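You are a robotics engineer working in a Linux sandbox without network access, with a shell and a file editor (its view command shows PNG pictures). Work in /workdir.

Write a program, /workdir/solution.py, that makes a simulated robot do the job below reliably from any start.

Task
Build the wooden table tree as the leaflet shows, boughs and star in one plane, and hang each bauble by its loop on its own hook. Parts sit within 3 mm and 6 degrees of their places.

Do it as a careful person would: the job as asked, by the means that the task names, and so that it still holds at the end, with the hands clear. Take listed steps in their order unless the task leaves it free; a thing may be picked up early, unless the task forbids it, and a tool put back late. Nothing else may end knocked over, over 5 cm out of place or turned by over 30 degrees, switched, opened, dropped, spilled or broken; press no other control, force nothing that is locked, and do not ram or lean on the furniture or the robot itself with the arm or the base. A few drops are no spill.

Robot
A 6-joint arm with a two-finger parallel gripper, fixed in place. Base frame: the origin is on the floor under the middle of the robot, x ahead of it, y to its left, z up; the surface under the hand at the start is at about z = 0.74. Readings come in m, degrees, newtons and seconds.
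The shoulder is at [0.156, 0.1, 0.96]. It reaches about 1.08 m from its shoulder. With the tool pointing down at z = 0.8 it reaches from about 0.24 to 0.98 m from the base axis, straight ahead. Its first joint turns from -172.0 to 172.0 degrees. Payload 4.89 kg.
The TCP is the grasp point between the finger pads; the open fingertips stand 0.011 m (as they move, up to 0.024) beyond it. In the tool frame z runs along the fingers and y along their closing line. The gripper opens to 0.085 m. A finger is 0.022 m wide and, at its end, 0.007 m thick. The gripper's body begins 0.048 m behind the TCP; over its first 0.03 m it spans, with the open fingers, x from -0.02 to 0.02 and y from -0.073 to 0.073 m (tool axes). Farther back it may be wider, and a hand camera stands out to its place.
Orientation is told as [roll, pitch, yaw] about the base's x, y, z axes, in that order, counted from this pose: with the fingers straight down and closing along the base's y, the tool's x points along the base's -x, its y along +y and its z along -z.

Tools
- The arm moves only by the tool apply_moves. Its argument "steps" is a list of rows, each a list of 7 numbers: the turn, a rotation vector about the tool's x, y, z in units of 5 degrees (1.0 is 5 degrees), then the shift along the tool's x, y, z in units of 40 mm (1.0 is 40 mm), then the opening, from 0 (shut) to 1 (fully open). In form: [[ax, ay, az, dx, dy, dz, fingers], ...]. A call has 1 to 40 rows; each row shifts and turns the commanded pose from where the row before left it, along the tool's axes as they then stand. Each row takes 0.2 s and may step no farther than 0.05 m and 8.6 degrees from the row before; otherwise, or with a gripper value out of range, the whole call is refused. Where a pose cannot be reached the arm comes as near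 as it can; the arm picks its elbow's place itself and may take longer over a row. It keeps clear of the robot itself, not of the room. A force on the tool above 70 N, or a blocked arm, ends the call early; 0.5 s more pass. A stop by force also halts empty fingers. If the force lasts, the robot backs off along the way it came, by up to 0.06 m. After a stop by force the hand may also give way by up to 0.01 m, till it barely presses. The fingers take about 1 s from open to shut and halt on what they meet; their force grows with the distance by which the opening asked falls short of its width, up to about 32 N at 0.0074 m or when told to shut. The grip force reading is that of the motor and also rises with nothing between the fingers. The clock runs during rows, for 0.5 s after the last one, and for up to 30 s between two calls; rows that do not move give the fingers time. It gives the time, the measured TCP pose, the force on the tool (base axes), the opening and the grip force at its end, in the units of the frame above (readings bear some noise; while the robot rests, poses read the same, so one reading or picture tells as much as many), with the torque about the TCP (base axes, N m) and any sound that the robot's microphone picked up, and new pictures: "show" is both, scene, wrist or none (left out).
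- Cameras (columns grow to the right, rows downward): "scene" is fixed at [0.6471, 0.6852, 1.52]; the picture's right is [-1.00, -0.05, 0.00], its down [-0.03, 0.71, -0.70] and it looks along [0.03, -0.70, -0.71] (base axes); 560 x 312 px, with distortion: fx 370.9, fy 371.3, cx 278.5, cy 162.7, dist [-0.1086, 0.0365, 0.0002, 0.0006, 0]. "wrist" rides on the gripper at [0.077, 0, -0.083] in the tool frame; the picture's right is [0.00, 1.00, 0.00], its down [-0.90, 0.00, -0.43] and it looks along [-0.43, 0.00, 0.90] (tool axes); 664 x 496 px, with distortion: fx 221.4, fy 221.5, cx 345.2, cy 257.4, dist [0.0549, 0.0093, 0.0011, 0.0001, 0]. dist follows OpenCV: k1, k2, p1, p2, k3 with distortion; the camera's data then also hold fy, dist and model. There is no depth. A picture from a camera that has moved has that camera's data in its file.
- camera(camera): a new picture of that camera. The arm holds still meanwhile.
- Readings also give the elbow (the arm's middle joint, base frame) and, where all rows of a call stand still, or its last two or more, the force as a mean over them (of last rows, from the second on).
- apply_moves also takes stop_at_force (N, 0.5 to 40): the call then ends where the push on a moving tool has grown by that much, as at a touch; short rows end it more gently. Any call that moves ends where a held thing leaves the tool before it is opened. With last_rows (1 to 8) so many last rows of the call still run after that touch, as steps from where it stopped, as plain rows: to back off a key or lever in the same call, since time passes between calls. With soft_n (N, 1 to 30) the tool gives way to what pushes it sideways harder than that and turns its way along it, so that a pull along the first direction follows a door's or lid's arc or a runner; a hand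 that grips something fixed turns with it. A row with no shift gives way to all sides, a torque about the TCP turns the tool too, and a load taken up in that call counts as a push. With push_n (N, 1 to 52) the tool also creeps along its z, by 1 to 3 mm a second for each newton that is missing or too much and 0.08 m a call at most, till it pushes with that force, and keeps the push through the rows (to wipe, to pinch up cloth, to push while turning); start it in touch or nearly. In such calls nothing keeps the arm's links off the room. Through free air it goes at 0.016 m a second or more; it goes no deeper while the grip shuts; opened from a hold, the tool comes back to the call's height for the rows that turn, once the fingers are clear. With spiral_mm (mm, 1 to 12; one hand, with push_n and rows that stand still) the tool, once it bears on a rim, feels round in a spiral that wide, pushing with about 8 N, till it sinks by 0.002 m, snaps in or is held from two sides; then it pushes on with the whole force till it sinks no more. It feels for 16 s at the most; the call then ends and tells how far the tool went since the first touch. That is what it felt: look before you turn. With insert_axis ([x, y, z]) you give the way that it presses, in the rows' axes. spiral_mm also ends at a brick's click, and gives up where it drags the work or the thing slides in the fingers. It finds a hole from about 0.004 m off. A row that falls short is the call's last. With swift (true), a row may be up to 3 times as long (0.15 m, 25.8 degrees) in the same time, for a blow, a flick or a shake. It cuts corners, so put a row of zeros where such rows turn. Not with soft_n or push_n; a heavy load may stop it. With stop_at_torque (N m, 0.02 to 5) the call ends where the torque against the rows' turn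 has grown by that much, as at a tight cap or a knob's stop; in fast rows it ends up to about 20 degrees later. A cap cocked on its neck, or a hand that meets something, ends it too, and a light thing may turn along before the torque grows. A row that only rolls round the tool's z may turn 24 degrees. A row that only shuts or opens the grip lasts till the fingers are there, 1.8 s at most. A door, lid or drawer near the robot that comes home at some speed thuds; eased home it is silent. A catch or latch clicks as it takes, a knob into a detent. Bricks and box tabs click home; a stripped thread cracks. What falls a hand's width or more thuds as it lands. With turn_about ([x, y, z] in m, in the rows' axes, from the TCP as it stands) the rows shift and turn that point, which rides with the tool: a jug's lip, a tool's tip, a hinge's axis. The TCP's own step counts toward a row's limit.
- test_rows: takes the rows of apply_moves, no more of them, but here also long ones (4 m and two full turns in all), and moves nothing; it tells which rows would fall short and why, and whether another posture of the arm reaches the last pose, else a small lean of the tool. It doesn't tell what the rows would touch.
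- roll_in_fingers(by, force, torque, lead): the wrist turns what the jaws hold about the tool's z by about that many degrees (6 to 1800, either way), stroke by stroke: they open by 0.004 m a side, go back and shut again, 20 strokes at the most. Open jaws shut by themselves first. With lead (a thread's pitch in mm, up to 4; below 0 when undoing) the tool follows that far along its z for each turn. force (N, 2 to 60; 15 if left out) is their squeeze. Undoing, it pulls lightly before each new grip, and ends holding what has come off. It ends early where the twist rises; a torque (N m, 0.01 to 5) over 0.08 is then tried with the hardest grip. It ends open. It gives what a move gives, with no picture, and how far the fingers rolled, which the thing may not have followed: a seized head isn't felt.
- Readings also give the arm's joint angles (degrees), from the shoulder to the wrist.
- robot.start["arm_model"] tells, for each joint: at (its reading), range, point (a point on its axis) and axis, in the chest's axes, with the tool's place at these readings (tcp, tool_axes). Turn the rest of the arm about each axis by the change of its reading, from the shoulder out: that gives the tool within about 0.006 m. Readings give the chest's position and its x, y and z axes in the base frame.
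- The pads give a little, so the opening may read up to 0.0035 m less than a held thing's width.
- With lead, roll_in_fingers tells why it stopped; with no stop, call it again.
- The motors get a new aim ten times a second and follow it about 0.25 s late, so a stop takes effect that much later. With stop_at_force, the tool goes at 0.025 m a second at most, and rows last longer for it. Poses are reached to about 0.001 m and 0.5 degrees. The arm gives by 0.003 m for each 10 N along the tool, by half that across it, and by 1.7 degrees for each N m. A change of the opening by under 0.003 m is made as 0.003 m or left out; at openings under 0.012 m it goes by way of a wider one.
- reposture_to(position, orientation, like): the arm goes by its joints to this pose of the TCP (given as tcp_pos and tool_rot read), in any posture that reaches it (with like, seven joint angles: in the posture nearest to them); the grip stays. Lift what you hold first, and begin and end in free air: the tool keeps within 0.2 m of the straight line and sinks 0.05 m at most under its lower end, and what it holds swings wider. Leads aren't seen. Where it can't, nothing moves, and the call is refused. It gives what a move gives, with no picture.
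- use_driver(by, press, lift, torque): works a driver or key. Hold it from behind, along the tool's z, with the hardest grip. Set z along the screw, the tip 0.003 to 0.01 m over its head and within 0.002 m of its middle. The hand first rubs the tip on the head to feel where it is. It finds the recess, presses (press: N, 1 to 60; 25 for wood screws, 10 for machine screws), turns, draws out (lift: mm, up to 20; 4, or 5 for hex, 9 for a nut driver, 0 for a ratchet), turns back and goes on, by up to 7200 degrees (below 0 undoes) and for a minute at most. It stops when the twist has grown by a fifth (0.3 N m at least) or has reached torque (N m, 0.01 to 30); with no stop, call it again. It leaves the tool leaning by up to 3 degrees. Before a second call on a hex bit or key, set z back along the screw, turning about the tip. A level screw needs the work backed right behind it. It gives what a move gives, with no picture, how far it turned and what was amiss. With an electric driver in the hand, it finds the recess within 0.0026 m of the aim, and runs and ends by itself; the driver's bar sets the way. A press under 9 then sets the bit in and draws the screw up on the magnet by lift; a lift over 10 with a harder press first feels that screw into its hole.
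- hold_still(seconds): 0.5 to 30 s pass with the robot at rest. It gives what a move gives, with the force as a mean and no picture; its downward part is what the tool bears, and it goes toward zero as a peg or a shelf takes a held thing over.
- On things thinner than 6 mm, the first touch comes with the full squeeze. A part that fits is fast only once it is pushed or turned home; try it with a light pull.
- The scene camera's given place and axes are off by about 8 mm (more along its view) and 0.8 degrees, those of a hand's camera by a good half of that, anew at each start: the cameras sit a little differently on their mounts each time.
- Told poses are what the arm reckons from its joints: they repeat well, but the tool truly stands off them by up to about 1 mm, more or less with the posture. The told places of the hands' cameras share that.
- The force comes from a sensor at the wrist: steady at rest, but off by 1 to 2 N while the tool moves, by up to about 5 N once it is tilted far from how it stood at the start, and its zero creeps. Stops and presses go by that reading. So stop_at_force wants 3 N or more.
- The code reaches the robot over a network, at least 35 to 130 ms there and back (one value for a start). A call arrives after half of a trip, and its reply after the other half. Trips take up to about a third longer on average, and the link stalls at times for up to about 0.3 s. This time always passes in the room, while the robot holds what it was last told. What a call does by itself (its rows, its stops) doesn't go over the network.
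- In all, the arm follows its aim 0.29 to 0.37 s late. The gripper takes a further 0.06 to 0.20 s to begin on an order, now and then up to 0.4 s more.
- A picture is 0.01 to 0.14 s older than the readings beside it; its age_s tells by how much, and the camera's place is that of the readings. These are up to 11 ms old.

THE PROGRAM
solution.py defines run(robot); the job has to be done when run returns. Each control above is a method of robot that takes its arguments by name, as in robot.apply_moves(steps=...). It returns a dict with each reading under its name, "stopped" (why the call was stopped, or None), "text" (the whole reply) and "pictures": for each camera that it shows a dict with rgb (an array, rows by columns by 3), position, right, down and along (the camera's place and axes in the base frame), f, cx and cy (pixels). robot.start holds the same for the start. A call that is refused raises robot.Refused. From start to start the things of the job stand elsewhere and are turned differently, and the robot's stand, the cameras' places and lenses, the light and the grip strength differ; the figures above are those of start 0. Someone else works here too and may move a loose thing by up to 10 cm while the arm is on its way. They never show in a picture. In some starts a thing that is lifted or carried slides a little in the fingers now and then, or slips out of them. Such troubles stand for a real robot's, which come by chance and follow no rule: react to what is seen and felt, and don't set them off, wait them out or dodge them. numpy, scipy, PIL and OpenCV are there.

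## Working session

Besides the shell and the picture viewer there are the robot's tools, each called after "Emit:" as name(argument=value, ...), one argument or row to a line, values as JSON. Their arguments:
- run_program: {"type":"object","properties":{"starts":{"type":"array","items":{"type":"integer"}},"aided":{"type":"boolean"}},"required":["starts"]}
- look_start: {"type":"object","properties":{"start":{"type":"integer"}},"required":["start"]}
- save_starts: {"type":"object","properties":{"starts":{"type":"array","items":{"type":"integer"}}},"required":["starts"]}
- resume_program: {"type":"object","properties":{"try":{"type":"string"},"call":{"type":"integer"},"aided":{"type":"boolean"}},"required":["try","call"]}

Start 0 reads:
time: 0.0
tcp_pos: [0.4804, -0.2181, 1.0735]
tool_rot: [-0.1, 0.0, 0.1]
contact_force: [0.0, 0.0, 0.0]
wrist_torque: [0.0, 0.0, 0.0]
finger_gap: 0.0851
finger_force: 0.0
joint angles: [-43.8, -4.3, 0.0, 104.3, 100.1, 90.1, -43.9]
elbow: [0.0419, 0.027, 1.384]
chest position: [0.0002, 0.0, 0.96]
chest axes: [[1.0, 0.0004, 0.0], [-0.0004, 1.0, 0.0], [0.0, 0.0, 1.0]]
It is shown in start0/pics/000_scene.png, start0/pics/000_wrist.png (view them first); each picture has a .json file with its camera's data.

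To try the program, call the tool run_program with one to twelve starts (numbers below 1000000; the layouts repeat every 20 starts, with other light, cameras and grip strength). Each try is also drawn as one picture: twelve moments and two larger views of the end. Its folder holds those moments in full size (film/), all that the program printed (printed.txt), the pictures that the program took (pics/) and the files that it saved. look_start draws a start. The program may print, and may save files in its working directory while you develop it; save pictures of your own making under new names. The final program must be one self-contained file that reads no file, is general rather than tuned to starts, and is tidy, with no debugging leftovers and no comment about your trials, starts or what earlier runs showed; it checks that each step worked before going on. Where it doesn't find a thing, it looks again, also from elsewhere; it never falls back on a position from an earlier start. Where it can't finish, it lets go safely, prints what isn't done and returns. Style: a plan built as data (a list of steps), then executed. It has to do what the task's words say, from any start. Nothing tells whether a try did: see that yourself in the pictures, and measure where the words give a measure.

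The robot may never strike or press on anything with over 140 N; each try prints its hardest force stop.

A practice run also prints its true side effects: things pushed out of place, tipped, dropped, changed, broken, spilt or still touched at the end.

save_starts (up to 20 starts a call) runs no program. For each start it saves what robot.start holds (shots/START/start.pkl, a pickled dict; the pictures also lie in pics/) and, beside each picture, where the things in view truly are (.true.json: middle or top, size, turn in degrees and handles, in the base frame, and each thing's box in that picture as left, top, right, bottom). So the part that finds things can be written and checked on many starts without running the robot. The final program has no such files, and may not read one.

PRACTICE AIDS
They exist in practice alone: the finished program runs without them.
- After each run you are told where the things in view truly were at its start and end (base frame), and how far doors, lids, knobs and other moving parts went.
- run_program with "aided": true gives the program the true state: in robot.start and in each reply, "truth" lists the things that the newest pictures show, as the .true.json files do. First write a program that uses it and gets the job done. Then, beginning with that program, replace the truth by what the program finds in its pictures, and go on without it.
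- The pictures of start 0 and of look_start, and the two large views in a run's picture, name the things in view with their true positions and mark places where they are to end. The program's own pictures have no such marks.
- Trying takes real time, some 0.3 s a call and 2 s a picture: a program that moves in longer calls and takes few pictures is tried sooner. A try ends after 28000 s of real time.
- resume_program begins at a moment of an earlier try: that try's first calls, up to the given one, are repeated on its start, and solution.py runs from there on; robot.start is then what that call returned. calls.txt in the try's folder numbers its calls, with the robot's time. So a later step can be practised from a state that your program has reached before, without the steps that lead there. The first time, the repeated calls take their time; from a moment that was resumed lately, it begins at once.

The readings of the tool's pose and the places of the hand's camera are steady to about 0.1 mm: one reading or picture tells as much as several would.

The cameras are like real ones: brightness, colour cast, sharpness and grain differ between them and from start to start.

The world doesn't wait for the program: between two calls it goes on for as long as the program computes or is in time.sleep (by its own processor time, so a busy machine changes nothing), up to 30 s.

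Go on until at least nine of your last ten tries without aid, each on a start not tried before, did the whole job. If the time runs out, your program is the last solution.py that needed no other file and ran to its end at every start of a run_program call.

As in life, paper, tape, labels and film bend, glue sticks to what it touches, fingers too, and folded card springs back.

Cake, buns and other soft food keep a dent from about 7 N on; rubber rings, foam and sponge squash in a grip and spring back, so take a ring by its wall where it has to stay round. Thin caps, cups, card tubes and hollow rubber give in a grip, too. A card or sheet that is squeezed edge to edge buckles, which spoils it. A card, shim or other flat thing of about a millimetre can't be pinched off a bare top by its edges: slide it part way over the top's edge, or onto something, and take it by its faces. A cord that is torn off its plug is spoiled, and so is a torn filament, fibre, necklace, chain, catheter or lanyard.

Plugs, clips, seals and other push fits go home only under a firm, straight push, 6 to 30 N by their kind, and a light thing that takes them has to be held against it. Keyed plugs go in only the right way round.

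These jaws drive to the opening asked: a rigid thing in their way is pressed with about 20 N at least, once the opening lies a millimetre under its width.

```bash
cd /workdir; ls -laR . | head -50; cat start0/pics/*.json; nproc; free -g; python3 -V; pip list 2>/dev/null
```

```text
.:
total 16
drwxr-xr-x  4 agent agent 4096 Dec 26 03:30 .
drwxr-xr-x 22 root  root  4096 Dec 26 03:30 ..
drwxr-xr-x  2 agent agent 4096 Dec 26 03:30 pics
drwxr-xr-x  3 agent agent 4096 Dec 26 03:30 start0

./pics:
total 8
drwxr-xr-x 2 agent agent 4096 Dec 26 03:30 .
drwxr-xr-x 4 agent agent 4096 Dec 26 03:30 ..

./start0:
total 12
drwxr-xr-x 3 agent agent 4096 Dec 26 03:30 .
drwxr-xr-x 4 agent agent 4096 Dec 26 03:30 ..
drwxr-xr-x 2 agent agent 4096 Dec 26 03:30 pics

./start0/pics:
total 724
drwxr-xr-x 2 agent agent   4096 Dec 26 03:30 .
drwxr-xr-x 3 agent agent   4096 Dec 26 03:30 ..
-rw-r--r-- 1 agent agent    274 Jan  1  1970 000_scene.json
-rw-r--r-- 1 agent agent 274153 Jan  1  1970 000_scene.png
-rw-r--r-- 1 agent agent    271 Jan  1  1970 000_wrist.json
-rw-r--r-- 1 agent agent 447843 Jan  1  1970 000_wrist.png
{"position": [0.6471, 0.6852, 1.52], "right": [-0.9989, -0.0471, 0.0], "down": [-0.0335, 0.7106, -0.7027], "along": [0.0331, -0.702, -0.7114], "f": 370.9, "cx": 278.5, "cy": 162.7, "fy": 371.3, "dist": [-0.1086, 0.0365, 0.0002, 0.0006, 0], "model": "radial", "age_s": 0.063}{"position": [0.4034, -0.2177, 1.1571], "right": [-0.0004, 1.0, -0.0], "down": [0.9027, 0.0004, 0.4303], "along": [0.4303, 0.0001, -0.9027], "f": 221.4, "cx": 345.2, "cy": 257.4, "fy": 221.5, "dist": [0.0549, 0.0093, 0.0011, 0.0001, 0], "model": "radial", "age_s": 0.048}2
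               total        used        free      shared  buff/cache   available
Mem:               3           0           3           0           0           3
Swap:              0           0           0
Python 3.13.15
```

View /workdir/start0/pics/000_scene.png

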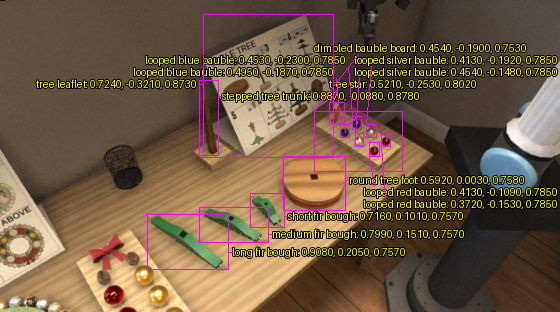

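View /workdir/start0/pics/000_wrist.png

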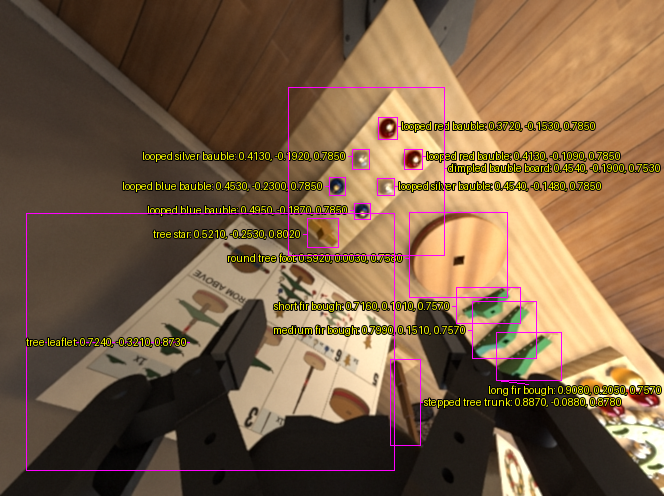

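Emit:
save_starts(
  starts=[0,1,2,3,4,5,6,7,8,9,10,11,12,13,14,15,16,17,18,19],
)

```text
shots/0: start.pkl, pics/000_scene.true.json, pics/000_wrist.true.json
shots/1: start.pkl, pics/000_scene.true.json, pics/000_wrist.true.json
shots/2: start.pkl, pics/000_scene.true.json, pics/000_wrist.true.json
shots/3: start.pkl, pics/000_scene.true.json, pics/000_wrist.true.json
shots/4: start.pkl, pics/000_scene.true.json, pics/000_wrist.true.json
shots/5: start.pkl, pics/000_scene.true.json, pics/000_wrist.true.json
shots/6: start.pkl, pics/000_scene.true.json, pics/000_wrist.true.json
shots/7: start.pkl, pics/000_scene.true.json, pics/000_wrist.true.json
shots/8: start.pkl, pics/000_scene.true.json, pics/000_wrist.true.json
shots/9: start.pkl, pics/000_scene.true.json, pics/000_wrist.true.json
shots/10: start.pkl, pics/000_scene.true.json, pics/000_wrist.true.json
shots/11: start.pkl, pics/000_scene.true.json, pics/000_wrist.true.json
shots/12: start.pkl, pics/000_scene.true.json, pics/000_wrist.true.json
shots/13: start.pkl, pics/000_scene.true.json, pics/000_wrist.true.json
shots/14: start.pkl, pics/000_scene.true.json, pics/000_wrist.true.json
shots/15: start.pkl, pics/000_scene.true.json, pics/000_wrist.true.json
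shots/16: start.pkl, pics/000_scene.true.json, pics/000_wrist.true.json
shots/17: start.pkl, pics/000_scene.true.json, pics/000_wrist.true.json
shots/18: start.pkl, pics/000_scene.true.json, pics/000_wrist.true.json
shots/19: start.pkl, pics/000_scene.true.json, pics/000_wrist.true.json
```

```bash
cd /workdir; ls -R shots | head -30; ls pics | head; python3 -c "
import numpy, scipy, cv2, PIL; print(numpy.__version__, scipy.__version__, cv2.__version__, PIL.__version__)"; python3 -c "import matplotlib" ; python3 -c "import torch"; python3 -c "import sklearn"; which gcc g++ cc
```

```text
shots:
0
1
10
11
12
13
14
15
16
17
18
19
2
3
4
5
6
7
8
9

shots/0:
pics
start.pkl

shots/0/pics:
000_scene.json
000_scene.png
000_scene.true.json
2.3.5 1.16.1 4.12.0 12.3.0Traceback (most recent call last):
  File "<string>", line 1, in <module>
    import matplotlib
ModuleNotFoundError: No module named 'matplotlib'
Traceback (most recent call last):
  File "<string>", line 1, in <module>
    import torch
ModuleNotFoundError: No module named 'torch'
Traceback (most recent call last):
  File "<string>", line 1, in <module>
    import sklearn
ModuleNotFoundError: No module named 'sklearn'
which: no gcc in (/usr/local/sbin:/usr/local/bin:/usr/sbin:/usr/bin:/sbin:/bin)
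which: no g++ in (/usr/local/sbin:/usr/local/bin:/usr/sbin:/usr/bin:/sbin:/bin)
which: no cc in (/usr/local/sbin:/usr/local/bin:/usr/sbin:/usr/bin:/sbin:/bin)
```

```bash
cd /workdir; cat shots/0/pics/000_scene.true.json; echo; python3 -c "
import pickle
d=pickle.load(open('shots/0/start.pkl','rb'))
for k,v in d.items():
    if k=='pictures':
        for c,p in v.items(): print(c,{a:(b if a!='rgb' else b.shape) for a,b in p.items()})
    else: print(k,v)
"
```

```text
{"time_s": 0.0, "things": [{"name": "round tree foot", "centre": [0.592, 0.003, 0.758], "size": [0.17, 0.17, 0.036], "yaw": 9.0, "tilt": 0, "foot_top_z": [0.74, 0.776], "box": [283, 156, 345, 210]}, {"name": "stepped tree trunk", "centre": [0.887, -0.088, 0.878], "size": [0.02, 0.02, 0.266], "yaw": -131.0, "tilt": 0, "foot_top_z": [0.745, 1.011], "box": [199, 80, 218, 155]}, {"name": "tree star", "centre": [0.521, -0.253, 0.802], "size": [0.057, 0.014, 0.073], "yaw": -133.0, "tilt": 0, "foot_top_z": [0.766, 0.839], "box": [329, 102, 344, 123]}, {"name": "long fir bough", "centre": [0.908, 0.205, 0.757], "size": [0.273, 0.024, 0.034], "yaw": 148.0, "tilt": 0, "foot_top_z": [0.74, 0.774], "box": [147, 214, 228, 269]}, {"name": "looped red bauble", "centre": [0.413, -0.109, 0.785], "size": [0.028, 0.028, 0.047], "yaw": -133.0, "tilt": 0, "foot_top_z": [0.762, 0.809], "box": [369, 142, 379, 156]}, {"name": "looped red bauble", "centre": [0.372, -0.153, 0.785], "size": [0.028, 0.028, 0.047], "yaw": -133.0, "tilt": 0, "foot_top_z": [0.762, 0.809], "box": [381, 133, 390, 146]}, {"name": "medium fir bough", "centre": [0.799, 0.151, 0.757], "size": [0.209, 0.024, 0.034], "yaw": -26.0, "tilt": 0, "foot_top_z": [0.74, 0.774], "box": [199, 207, 268, 242]}, {"name": "looped silver bauble", "centre": [0.454, -0.148, 0.785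], "size": [0.028, 0.028, 0.047], "yaw": -133.0, "tilt": 0, "foot_top_z": [0.762, 0.809], "box": [355, 133, 363, 146]}, {"name": "looped silver bauble", "centre": [0.413, -0.192, 0.785], "size": [0.028, 0.028, 0.047], "yaw": -133.0, "tilt": 0, "foot_top_z": [0.762, 0.809], "box": [366, 124, 376, 137]}, {"name": "short fir bough", "centre": [0.716, 0.101, 0.757], "size": [0.145, 0.024, 0.034], "yaw": -49.0, "tilt": 0, "foot_top_z": [0.74, 0.774], "box": [250, 193, 284, 227]}, {"name": "looped blue bauble", "centre": [0.495, -0.187, 0.785], "size": [0.028, 0.028, 0.047], "yaw": -133.0, "tilt": 0, "foot_top_z": [0.762, 0.809], "box": [340, 124, 349, 137]}, {"name": "looped blue bauble", "centre": [0.453, -0.23, 0.785], "size": [0.028, 0.028, 0.047], "yaw": -133.0, "tilt": 0, "foot_top_z": [0.762, 0.809], "box": [352, 116, 361, 129]}, {"name": "dimpled bauble board", "centre": [0.454, -0.19, 0.753], "size": [0.116, 0.25, 0.026], "yaw": -133.0, "tilt": 0, "foot_top_z": [0.74, 0.766], "box": [314, 111, 402, 171]}, {"name": "tree leaflet", "centre": [0.724, -0.321, 0.873], "size": [0.42, 0.193, 0.265], "yaw": -131.0, "tilt": 0, "foot_top_z": [0.74, 1.005], "box": [203, 14, 333, 157]}]}
stopped None
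text time: 0.0
tcp_pos: [0.4804, -0.2181, 1.0735]
tool_rot: [-0.1, 0.0, 0.1]
contact_force: [0.0, 0.0, 0.0]
wrist_torque: [0.0, 0.0, 0.0]
finger_gap: 0.0851
finger_force: 0.0
joint angles: [-43.8, -4.3, 0.0, 104.3, 100.1, 90.1, -43.9]
elbow: [0.0419, 0.027, 1.384]
chest position: [0.0002, 0.0, 0.96]
chest axes: [[1.0, 0.0004, 0.0], [-0.0004, 1.0, 0.0], [0.0, 0.0, 1.0]]
time 0.0
tcp_pos [0.4804, -0.2181, 1.0735]
tool_rot [-0.1, 0.0, 0.1]
contact_force [0.0, 0.0, 0.0]
wrist_torque [0.0, 0.0, 0.0]
finger_gap 0.0851
finger_force 0.0
joint angles [-43.8, -4.3, 0.0, 104.3, 100.1, 90.1, -43.9]
elbow [0.0419, 0.027, 1.384]
chest position [0.0002, 0.0, 0.96]
chest axes [[1.0, 0.0004, 0.0], [-0.0004, 1.0, 0.0], [0.0, 0.0, 1.0]]
scene {'position': array([0.6471, 0.6852, 1.52  ]), 'right': array([-0.9989, -0.0471,  0.    ]), 'down': array([-0.0335,  0.7106, -0.7027]), 'along': array([ 0.0331, -0.702 , -0.7114]), 'f': 370.9, 'cx': 278.5, 'cy': 162.7, 'fy': 371.3, 'dist': array([-0.1086,  0.0365,  0.0002,  0.0006,  0.    ]), 'model': 'radial', 'age_s': 0.063, 'rgb': (312, 560, 3)}
wrist {'position': array([ 0.4034, -0.2177,  1.1571]), 'right': array([-4.e-04,  1.e+00, -0.e+00]), 'down': array([9.027e-01, 4.000e-04, 4.303e-01]), 'along': array([ 4.303e-01,  1.000e-04, -9.027e-01]), 'f': 221.4, 'cx': 345.2, 'cy': 257.4, 'fy': 221.5, 'dist': array([0.0549, 0.0093, 0.0011, 0.0001, 0.    ]), 'model': 'radial', 'age_s': 0.048, 'rgb': (496, 664, 3)}
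arm_model {'at': [-43.83, -4.29, 0.0, 104.32, 100.06, 90.07, -43.88], 'range': [[-170.0, 170.0], [-95.0, 112.0], [0.0, 0.0], [2.0, 164.0], [-66.0, 273.0], [-170.0, 170.0], [-175.0, 175.0]], 'point': [[0.06, 0.0, 0.0], [0.1556, 0.0996, 0.0], [0.1556, 0.0996, 0.0], [0.0419, 0.027, 0.4238], [0.3204, -0.2403, 0.3555], [0.4083, -0.1487, 0.3555], [0.4804, -0.218, 0.2555]], 'axis': [[0.0, 0.0, 1.0], [0.6925, 0.7214, 0.0], [0.0, 0.0, 0.0], [0.6925, 0.7214, 0.0], [-0.6925, -0.7214, 0.0], [-0.7214, 0.6925, -0.0003], [-0.0006, -0.0011, -1.0]], 'slides': [False, False, False, False, False, False, False], 'tcp': [0.4803, -0.2182, 0.1135], 'tool_axes': [[-1.0, -0.0008, 0.0006], [-0.0008, 1.0, -0.0011], [-0.0006, -0.0011, -1.0]]}
```

```bash
cd /workdir; mkdir -p v; python3 -c "
import cv2, numpy as np
for name,rng in (('a',range(0,12)),('b',range(12,20))):
    ims=[cv2.imread(f'shots/{i}/pics/000_scene.png') for i in rng]
    print([i.shape for i in ims])
    ims=[cv2.resize(i,(560,312)) for i in ims]
    while len(ims)%3: ims.append(ims[0]*0)
    cv2.imwrite(f'v/scenes_{name}.png',np.vstack([np.hstack(ims[i:i+3]) for i in range(0,len(ims),3)]))
im=cv2.imread('shots/0/pics/000_scene.png'); cv2.imwrite('v/s0.png',cv2.resize(im,None,fx=3,fy=3,interpolation=cv2.INTER_CUBIC))
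"
```

```text
[(312, 560, 3), (312, 560, 3), (312, 560, 3), (312, 560, 3), (312, 560, 3), (312, 560, 3), (312, 560, 3), (312, 560, 3), (312, 560, 3), (312, 560, 3), (312, 560, 3), (312, 560, 3)]
[(312, 560, 3), (312, 560, 3), (312, 560, 3), (312, 560, 3), (312, 560, 3), (312, 560, 3), (312, 560, 3), (312, 560, 3)]
```

View /workdir/v/scenes_a.png

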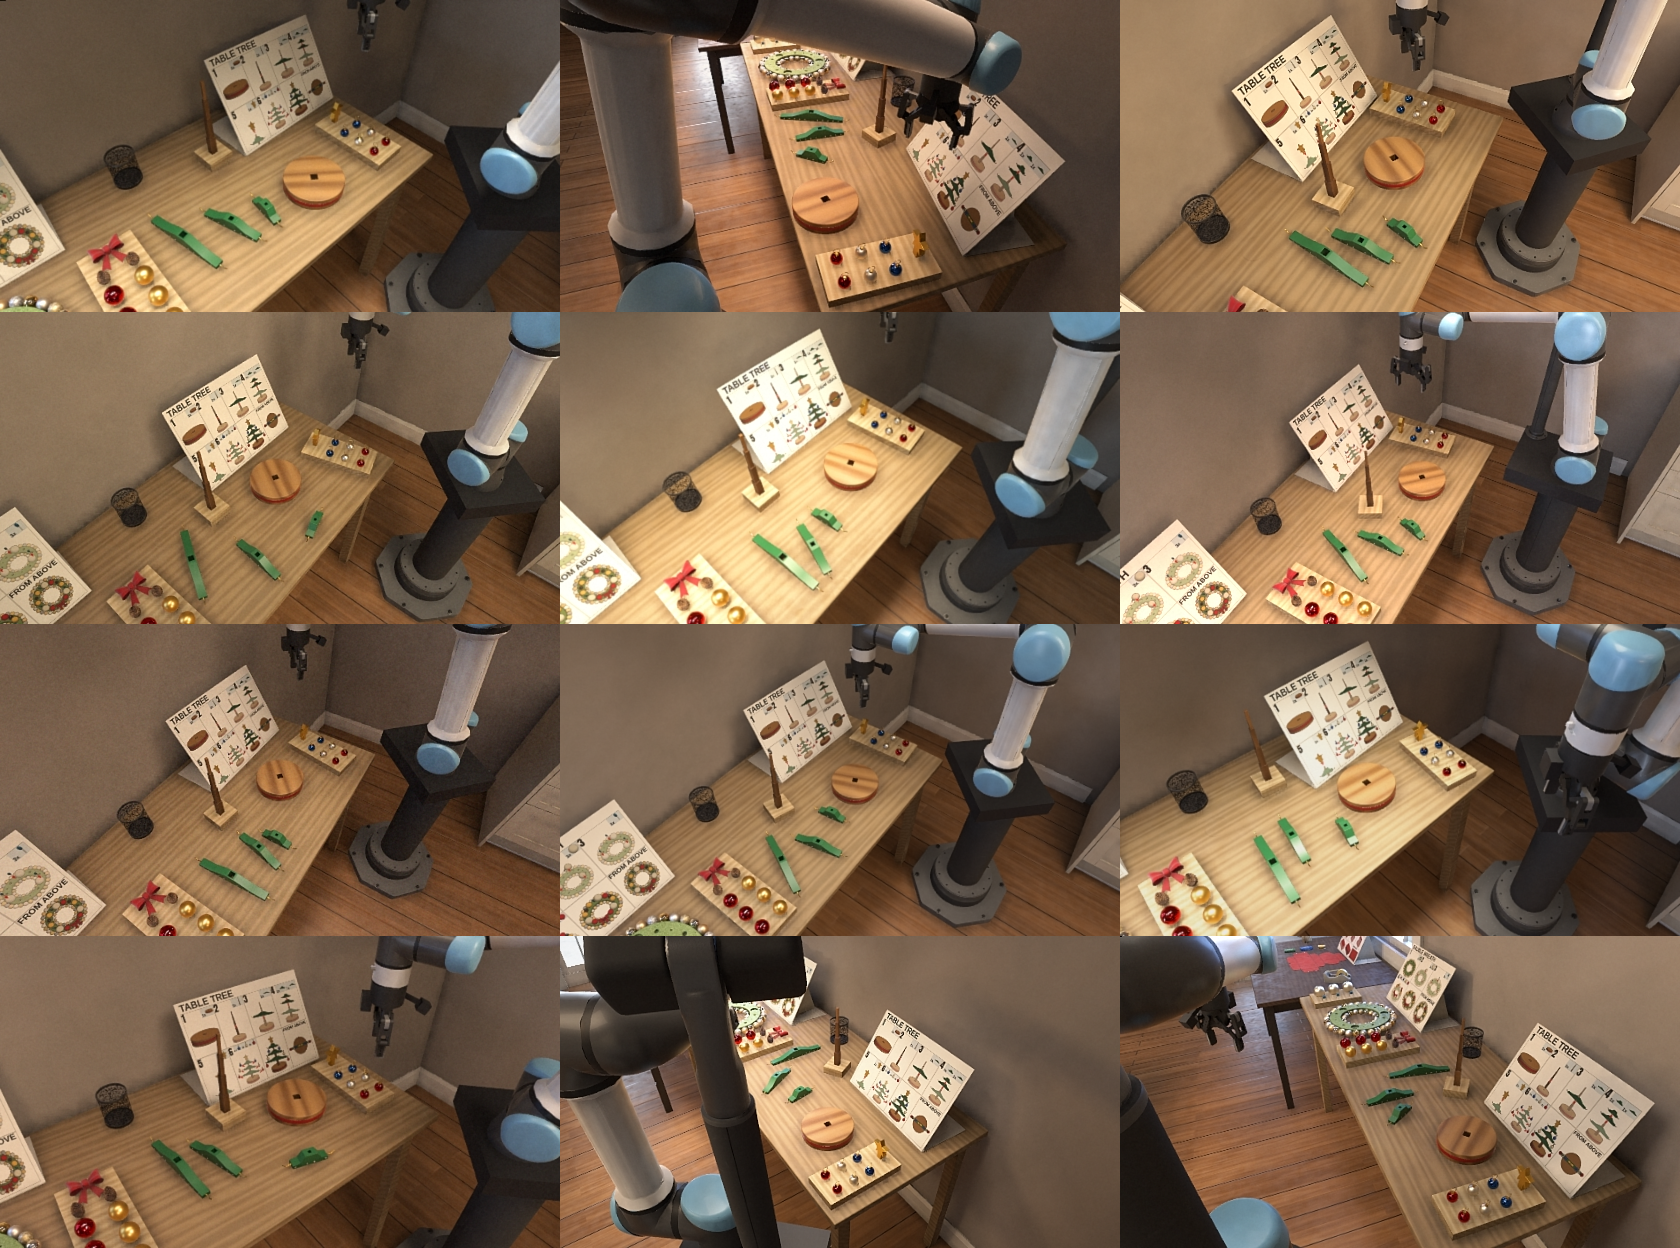

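View /workdir/v/s0.png

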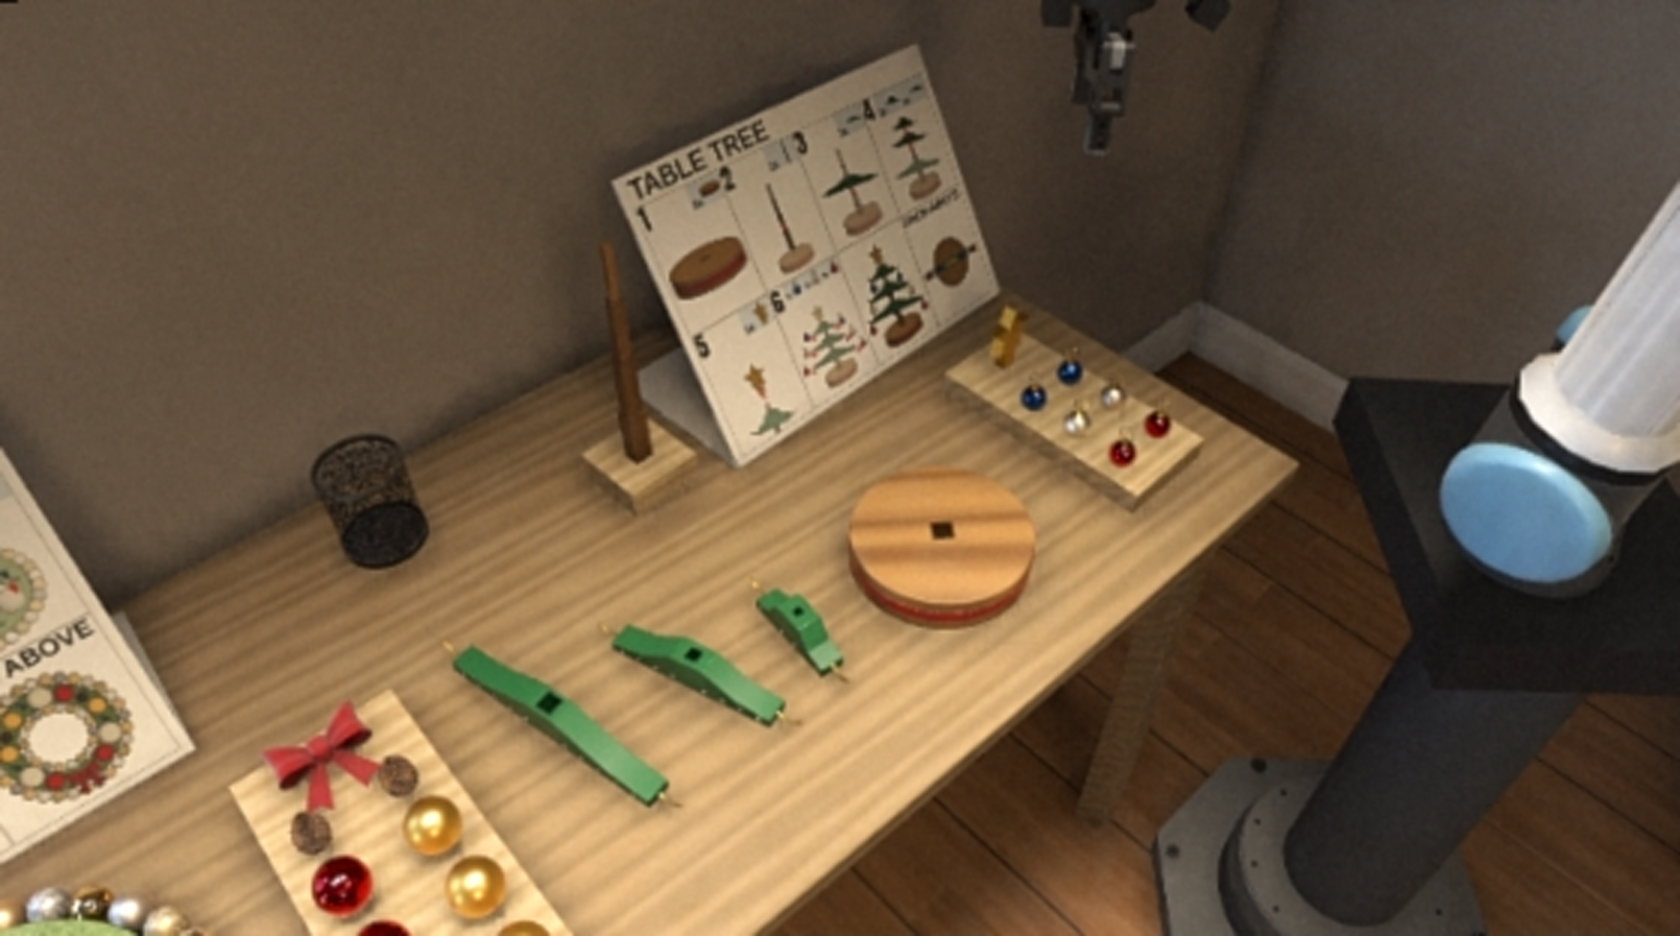

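```bash
cd /workdir; python3 -c "
import json,pickle
for i in range(20):
    d=pickle.load(open(f'shots/{i}/start.pkl','rb'))
    t={}
    for c in ('scene','wrist'):
        for th in json.load(open(f'shots/{i}/pics/000_{c}.true.json'))['things']:
            t[(th['name'],tuple(th['centre']))]=th
    print(i,'tcp',d['tcp_pos'],d['tool_rot'],'chest',d['chest position'],d['joint angles'], 'wf',d['pictures']['wrist']['f'],d['pictures']['wrist']['rgb'].shape)
    print('   ',' | '.join(f\"{k[0].split()[0] if 'bough' in k[0] or 'dimpled' in k[0] else k[0].split()[-1] if 'looped' not in k[0] else k[0].split()[1]} {v['centre'][0]:.3f} {v['centre'][1]:.3f} {v['yaw']:.0f}\" for k,v in sorted(t.items()) if 'looped' not in k[0]), '| z', [v['foot_top_z'] for k,v in t.items() if 'foot' in k[0]], len(t))
"
```

```text
0 tcp [0.4804, -0.2181, 1.0735] [-0.1, 0.0, 0.1] chest [0.0002, 0.0, 0.96] [-43.8, -4.3, 0.0, 104.3, 100.1, 90.1, -43.9] wf 221.4 (496, 664, 3)
    dimpled 0.454 -0.190 -133 | long 0.908 0.205 148 | medium 0.799 0.151 -26 | foot 0.592 0.003 9 | short 0.716 0.101 -49 | trunk 0.887 -0.088 -131 | leaflet 0.724 -0.321 -131 | star 0.521 -0.253 -133 | z [[0.74, 0.776]] 14
1 tcp [0.5911, -0.1781, 0.9928] [-0.1, 0.0, 0.1] chest [-0.0001, -0.0, 0.9601] [-32.4, 10.7, 0.0, 100.7, 111.4, 90.1, -32.4] wf 221.4 (496, 664, 3)
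    dimpled 0.413 -0.153 -138 | long 0.888 0.288 -69 | medium 0.807 0.210 -48 | foot 0.526 0.037 -34 | short 0.694 0.175 -84 | trunk 0.888 0.033 -116 | leaflet 0.759 -0.269 -144 | star 0.475 -0.221 -138 | block 0.888 0.033 -116 | z [[0.74, 0.776]] 15
2 tcp [0.5277, -0.192, 0.9918] [0.1, 0.0, 0.0] chest [0.0002, 0.0001, 0.96] [-37.7, 3.4, 0.0, 109.1, 112.5, 89.9, -37.7] wf 221.4 (496, 664, 3)
    dimpled 0.498 -0.245 -135 | long 0.856 0.173 -51 | medium 0.770 0.167 -45 | foot 0.620 -0.054 -74 | short 0.662 0.164 -59 | trunk 0.805 0.011 -133 | leaflet 0.796 -0.290 -135 | star 0.564 -0.310 -135 | block 0.805 0.011 -133 | z [[0.74, 0.776]] 15
3 tcp [0.4385, -0.3434, 1.0376] [0.0, 0.0, -0.1] chest [-0.0001, 0.0001, 0.9599] [-57.4, 2.1, 0.0, 103.5, 105.6, 90.0, -57.3] wf 221.4 (496, 664, 3)
    dimpled 0.490 -0.180 -121 | long 0.993 0.190 107 | medium 0.807 0.197 -50 | foot 0.730 -0.077 106 | short 0.627 0.098 60 | trunk 0.938 0.016 -138 | star 0.569 -0.226 -121 | z [[0.74, 0.776]] 13
4 tcp [0.4568, -0.429, 1.075] [0.0, 0.0, 0.0] chest [0.0001, -0.0, 0.96] [-60.5, 11.0, 0.0, 87.8, 98.8, 90.0, -60.5] wf 221.4 (496, 664, 3)
    dimpled 0.438 -0.349 -130 | long 0.783 0.116 138 | medium 0.705 0.085 -63 | foot 0.578 -0.181 -24 | short 0.664 -0.001 -40 | trunk 0.857 -0.097 -136 | leaflet 0.761 -0.397 -135 | star 0.509 -0.408 -130 | z [[0.74, 0.776]] 14
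5 tcp [0.1944, -0.5925, 1.0467] [-0.1, 0.1, 0.0] chest [-0.0002, 0.0001, 0.9599] [-89.9, 14.9, 0.0, 87.2, 102.2, 90.1, -89.9] wf 221.4 (496, 664, 3)
    dimpled 0.120 -0.574 -173 | long 0.723 -0.547 -113 | medium 0.630 -0.469 -90 | foot 0.330 -0.472 138 | short 0.533 -0.404 72 | trunk 0.524 -0.571 -151 | leaflet 0.308 -0.819 180 | star 0.132 -0.665 -173 | block 0.524 -0.571 -151 | z [[0.74, 0.776]] 15
6 tcp [0.5109, -0.3207, 1.0388] [0.0, 0.0, 0.0] chest [0.0001, 0.0, 0.96] [-49.4, 7.9, 0.0, 96.9, 104.8, 90.0, -49.4] wf 221.4 (496, 664, 3)
    dimpled 0.433 -0.196 -144 | long 0.843 0.247 -41 | medium 0.752 0.176 124 | foot 0.629 -0.082 -87 | short 0.692 0.149 -44 | trunk 0.852 0.022 -142 | leaflet 0.781 -0.294 -135 | star 0.487 -0.270 -144 | z [[0.74, 0.776]] 14
7 tcp [0.5259, -0.2098, 1.0473] [0.0, 0.1, 0.1] chest [0.0001, 0.0001, 0.9599] [-39.4, 1.8, 0.0, 102.3, 104.0, 90.0, -39.5] wf 221.4 (496, 664, 3)
    dimpled 0.405 -0.287 -131 | long 0.832 0.209 111 | medium 0.713 0.158 -32 | foot 0.554 -0.084 -19 | short 0.654 0.040 -36 | trunk 0.833 -0.005 -152 | leaflet 0.730 -0.344 -137 | star 0.475 -0.347 -131 | z [[0.74, 0.776]] 14
8 tcp [0.2816, 0.3346, 1.0742] [0.0, 0.0, 0.0] chest [0.0, -0.0001, 0.96] [37.0, -15.0, 0.0, 112.9, 97.9, 90.0, 37.0] wf 221.4 (496, 664, 3)
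    long 0.859 0.255 -52 | medium 0.830 0.171 -55 | foot 0.647 -0.015 -138 | short 0.692 0.141 -58 | trunk 0.945 -0.035 -142 | star 0.488 -0.224 -145 | z [[0.74, 0.776]] 12
9 tcp [0.4467, -0.0566, 1.0123] [-0.1, 0.0, 0.1] chest [-0.0001, -0.0, 0.96] [-28.4, -14.6, 0.0, 122.0, 107.4, 90.0, -28.5] wf 221.4 (496, 664, 3)
    dimpled 0.476 -0.240 -137 | long 0.893 0.156 -38 | medium 0.813 0.114 -29 | foot 0.633 -0.118 -68 | short 0.581 0.084 29 | trunk 0.822 -0.040 -130 | star 0.540 -0.307 -137 | z [[0.74, 0.776]] 13
10 tcp [0.5285, 0.1871, 1.0832] [0.1, 0.1, 0.0] chest [0.0002, -0.0001, 0.9599] [6.3, -0.1, 0.0, 98.8, 98.6, 89.9, 6.3] wf 221.4 (496, 664, 3)
    long 0.965 0.091 -46 | medium 0.782 0.116 164 | foot 0.553 -0.127 -51 | short 0.715 0.008 -36 | trunk 0.899 -0.095 -107 | star 0.453 -0.309 -135 | z [[0.74, 0.776]] 12
11 tcp [0.4476, 0.3888, 1.0473] [0.0, 0.0, 0.0] chest [-0.0001, -0.0, 0.9601] [31.0, 6.9, 0.0, 96.7, 103.6, 90.0, 31.0] wf 221.4 (496, 664, 3)
    long 0.942 0.040 -55 | medium 0.761 0.075 -45 | foot 0.653 -0.210 177 | short 0.696 0.013 168 | trunk 0.888 -0.113 -172 | star 0.526 -0.384 -137 | z [[0.74, 0.776]] 12
12 tcp [0.5415, -0.266, 1.0476] [0.0, 0.0, 0.0] chest [-0.0002, 0.0001, 0.9599] [-43.0, 7.1, 0.0, 96.5, 103.5, 90.0, -43.0] wf 221.4 (496, 664, 3)
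    dimpled 0.501 -0.272 -119 | long 0.898 0.166 -30 | medium 0.863 0.092 -45 | foot 0.652 -0.094 -167 | short 0.722 0.077 -37 | trunk 0.952 -0.072 -163 | leaflet 0.799 -0.363 -132 | star 0.582 -0.317 -119 | z [[0.74, 0.776]] 14
13 tcp [0.2223, -0.4626, 1.0142] [0.0, 0.0, 0.0] chest [-0.0, -0.0001, 0.9601] [-86.5, 0.2, 0.0, 109.0, 109.2, 90.0, -86.5] wf 221.4 (496, 664, 3)
    dimpled 0.054 -0.461 180 | long 0.577 -0.542 97 | medium 0.506 -0.512 -95 | foot 0.273 -0.503 -162 | short 0.424 -0.469 -102 | trunk 0.474 -0.698 -168 | leaflet 0.167 -0.782 177 | star 0.054 -0.553 180 | block 0.474 -0.698 -168 | z [[0.74, 0.776]] 15
14 tcp [0.5124, -0.1976, 1.0835] [0.0, 0.0, 0.1] chest [-0.0001, 0.0001, 0.9599] [-39.4, -1.7, 0.0, 100.4, 98.7, 90.0, -39.4] wf 221.4 (496, 664, 3)
    dimpled 0.362 -0.322 -134 | long 0.841 0.131 -34 | medium 0.717 0.094 115 | foot 0.586 -0.226 -111 | short 0.655 -0.083 -43 | trunk 0.835 -0.094 -132 | leaflet 0.761 -0.397 -135 | star 0.428 -0.386 -134 | z [[0.74, 0.776]] 14
15 tcp [0.5508, -0.1041, 1.0934] [0.0, 0.0, 0.0] chest [0.0002, 0.0001, 0.9601] [-27.5, -0.7, 0.0, 98.0, 97.3, 90.0, -27.5] wf 221.4 (496, 664, 3)
    dimpled 0.440 -0.360 -135 | long 0.848 0.062 130 | medium 0.729 0.044 122 | foot 0.542 -0.163 -33 | short 0.690 -0.103 142 | trunk 0.854 -0.099 -107 | star 0.505 -0.425 -135 | z [[0.74, 0.776]] 13
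16 tcp [0.5378, 0.3429, 1.0619] [0.0, 0.1, 0.1] chest [-0.0001, 0.0001, 0.9601] [22.5, 11.9, 0.0, 88.7, 100.5, 89.9, 22.4] wf 221.4 (496, 664, 3)
    long 0.999 0.208 137 | medium 0.875 0.204 -43 | foot 0.657 -0.023 145 | short 0.726 0.144 -39 | trunk 0.876 0.040 -141 | star 0.548 -0.283 -157 | z [[0.74, 0.776]] 12
17 tcp [0.5428, -0.0626, 1.043] [0.0, 0.0, 0.1] chest [0.0001, -0.0, 0.96] [-23.3, -1.5, 0.0, 106.3, 104.8, 90.0, -23.4] wf 221.4 (496, 664, 3)
    dimpled 0.635 -0.225 -73 | long 0.670 0.347 -11 | medium 0.606 0.253 5 | foot 0.629 -0.006 -78 | short 0.576 0.179 178 | trunk 0.777 0.176 -87 | star 0.723 -0.198 -73 | block 0.777 0.176 -87 | z [[0.74, 0.776]] 14
18 tcp [0.5126, -0.2816, 1.0264] [0.0, 0.1, -0.1] chest [-0.0001, 0.0002, 0.9603] [-46.4, 5.6, 0.0, 101.4, 106.9, 90.0, -46.4] wf 221.4 (496, 664, 3)
    dimpled 0.428 -0.357 -135 | long 0.877 0.018 -52 | medium 0.751 0.052 -45 | foot 0.602 -0.197 -47 | short 0.583 0.028 99 | trunk 0.772 -0.113 -155 | leaflet 0.761 -0.397 -135 | star 0.494 -0.421 -135 | block 0.772 -0.113 -155 | z [[0.74, 0.776]] 15
19 tcp [0.5275, -0.1734, 1.0533] [-0.2, -0.1, 0.0] chest [0.0001, -0.0001, 0.9598] [-36.0, -0.2, 0.0, 103.5, 103.5, 90.1, -35.9] wf 221.4 (496, 664, 3)
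    bauble 0.807 -0.013 -135 | bauble 0.851 -0.057 -135 | long 0.869 -0.279 -60 | medium 0.769 -0.325 -42 | foot 0.541 -0.544 24 | short 0.584 -0.323 172 | trunk 0.747 -0.420 -125 | star 0.428 -0.724 -134 | block 0.747 -0.420 -125 | z [[0.74, 0.776]] 15
```

```bash
cd /workdir; python3 -c "
import cv2, numpy as np
ims=[cv2.imread(f'shots/{i}/pics/000_wrist.png') for i in range(12)]
ims=[cv2.resize(i,(498,372),interpolation=cv2.INTER_AREA) for i in ims]
cv2.imwrite(f'v/wr_a.png',np.vstack([np.hstack(ims[i:i+4]) for i in range(0,len(ims),4)]))
"
```

```text
(no output)
```

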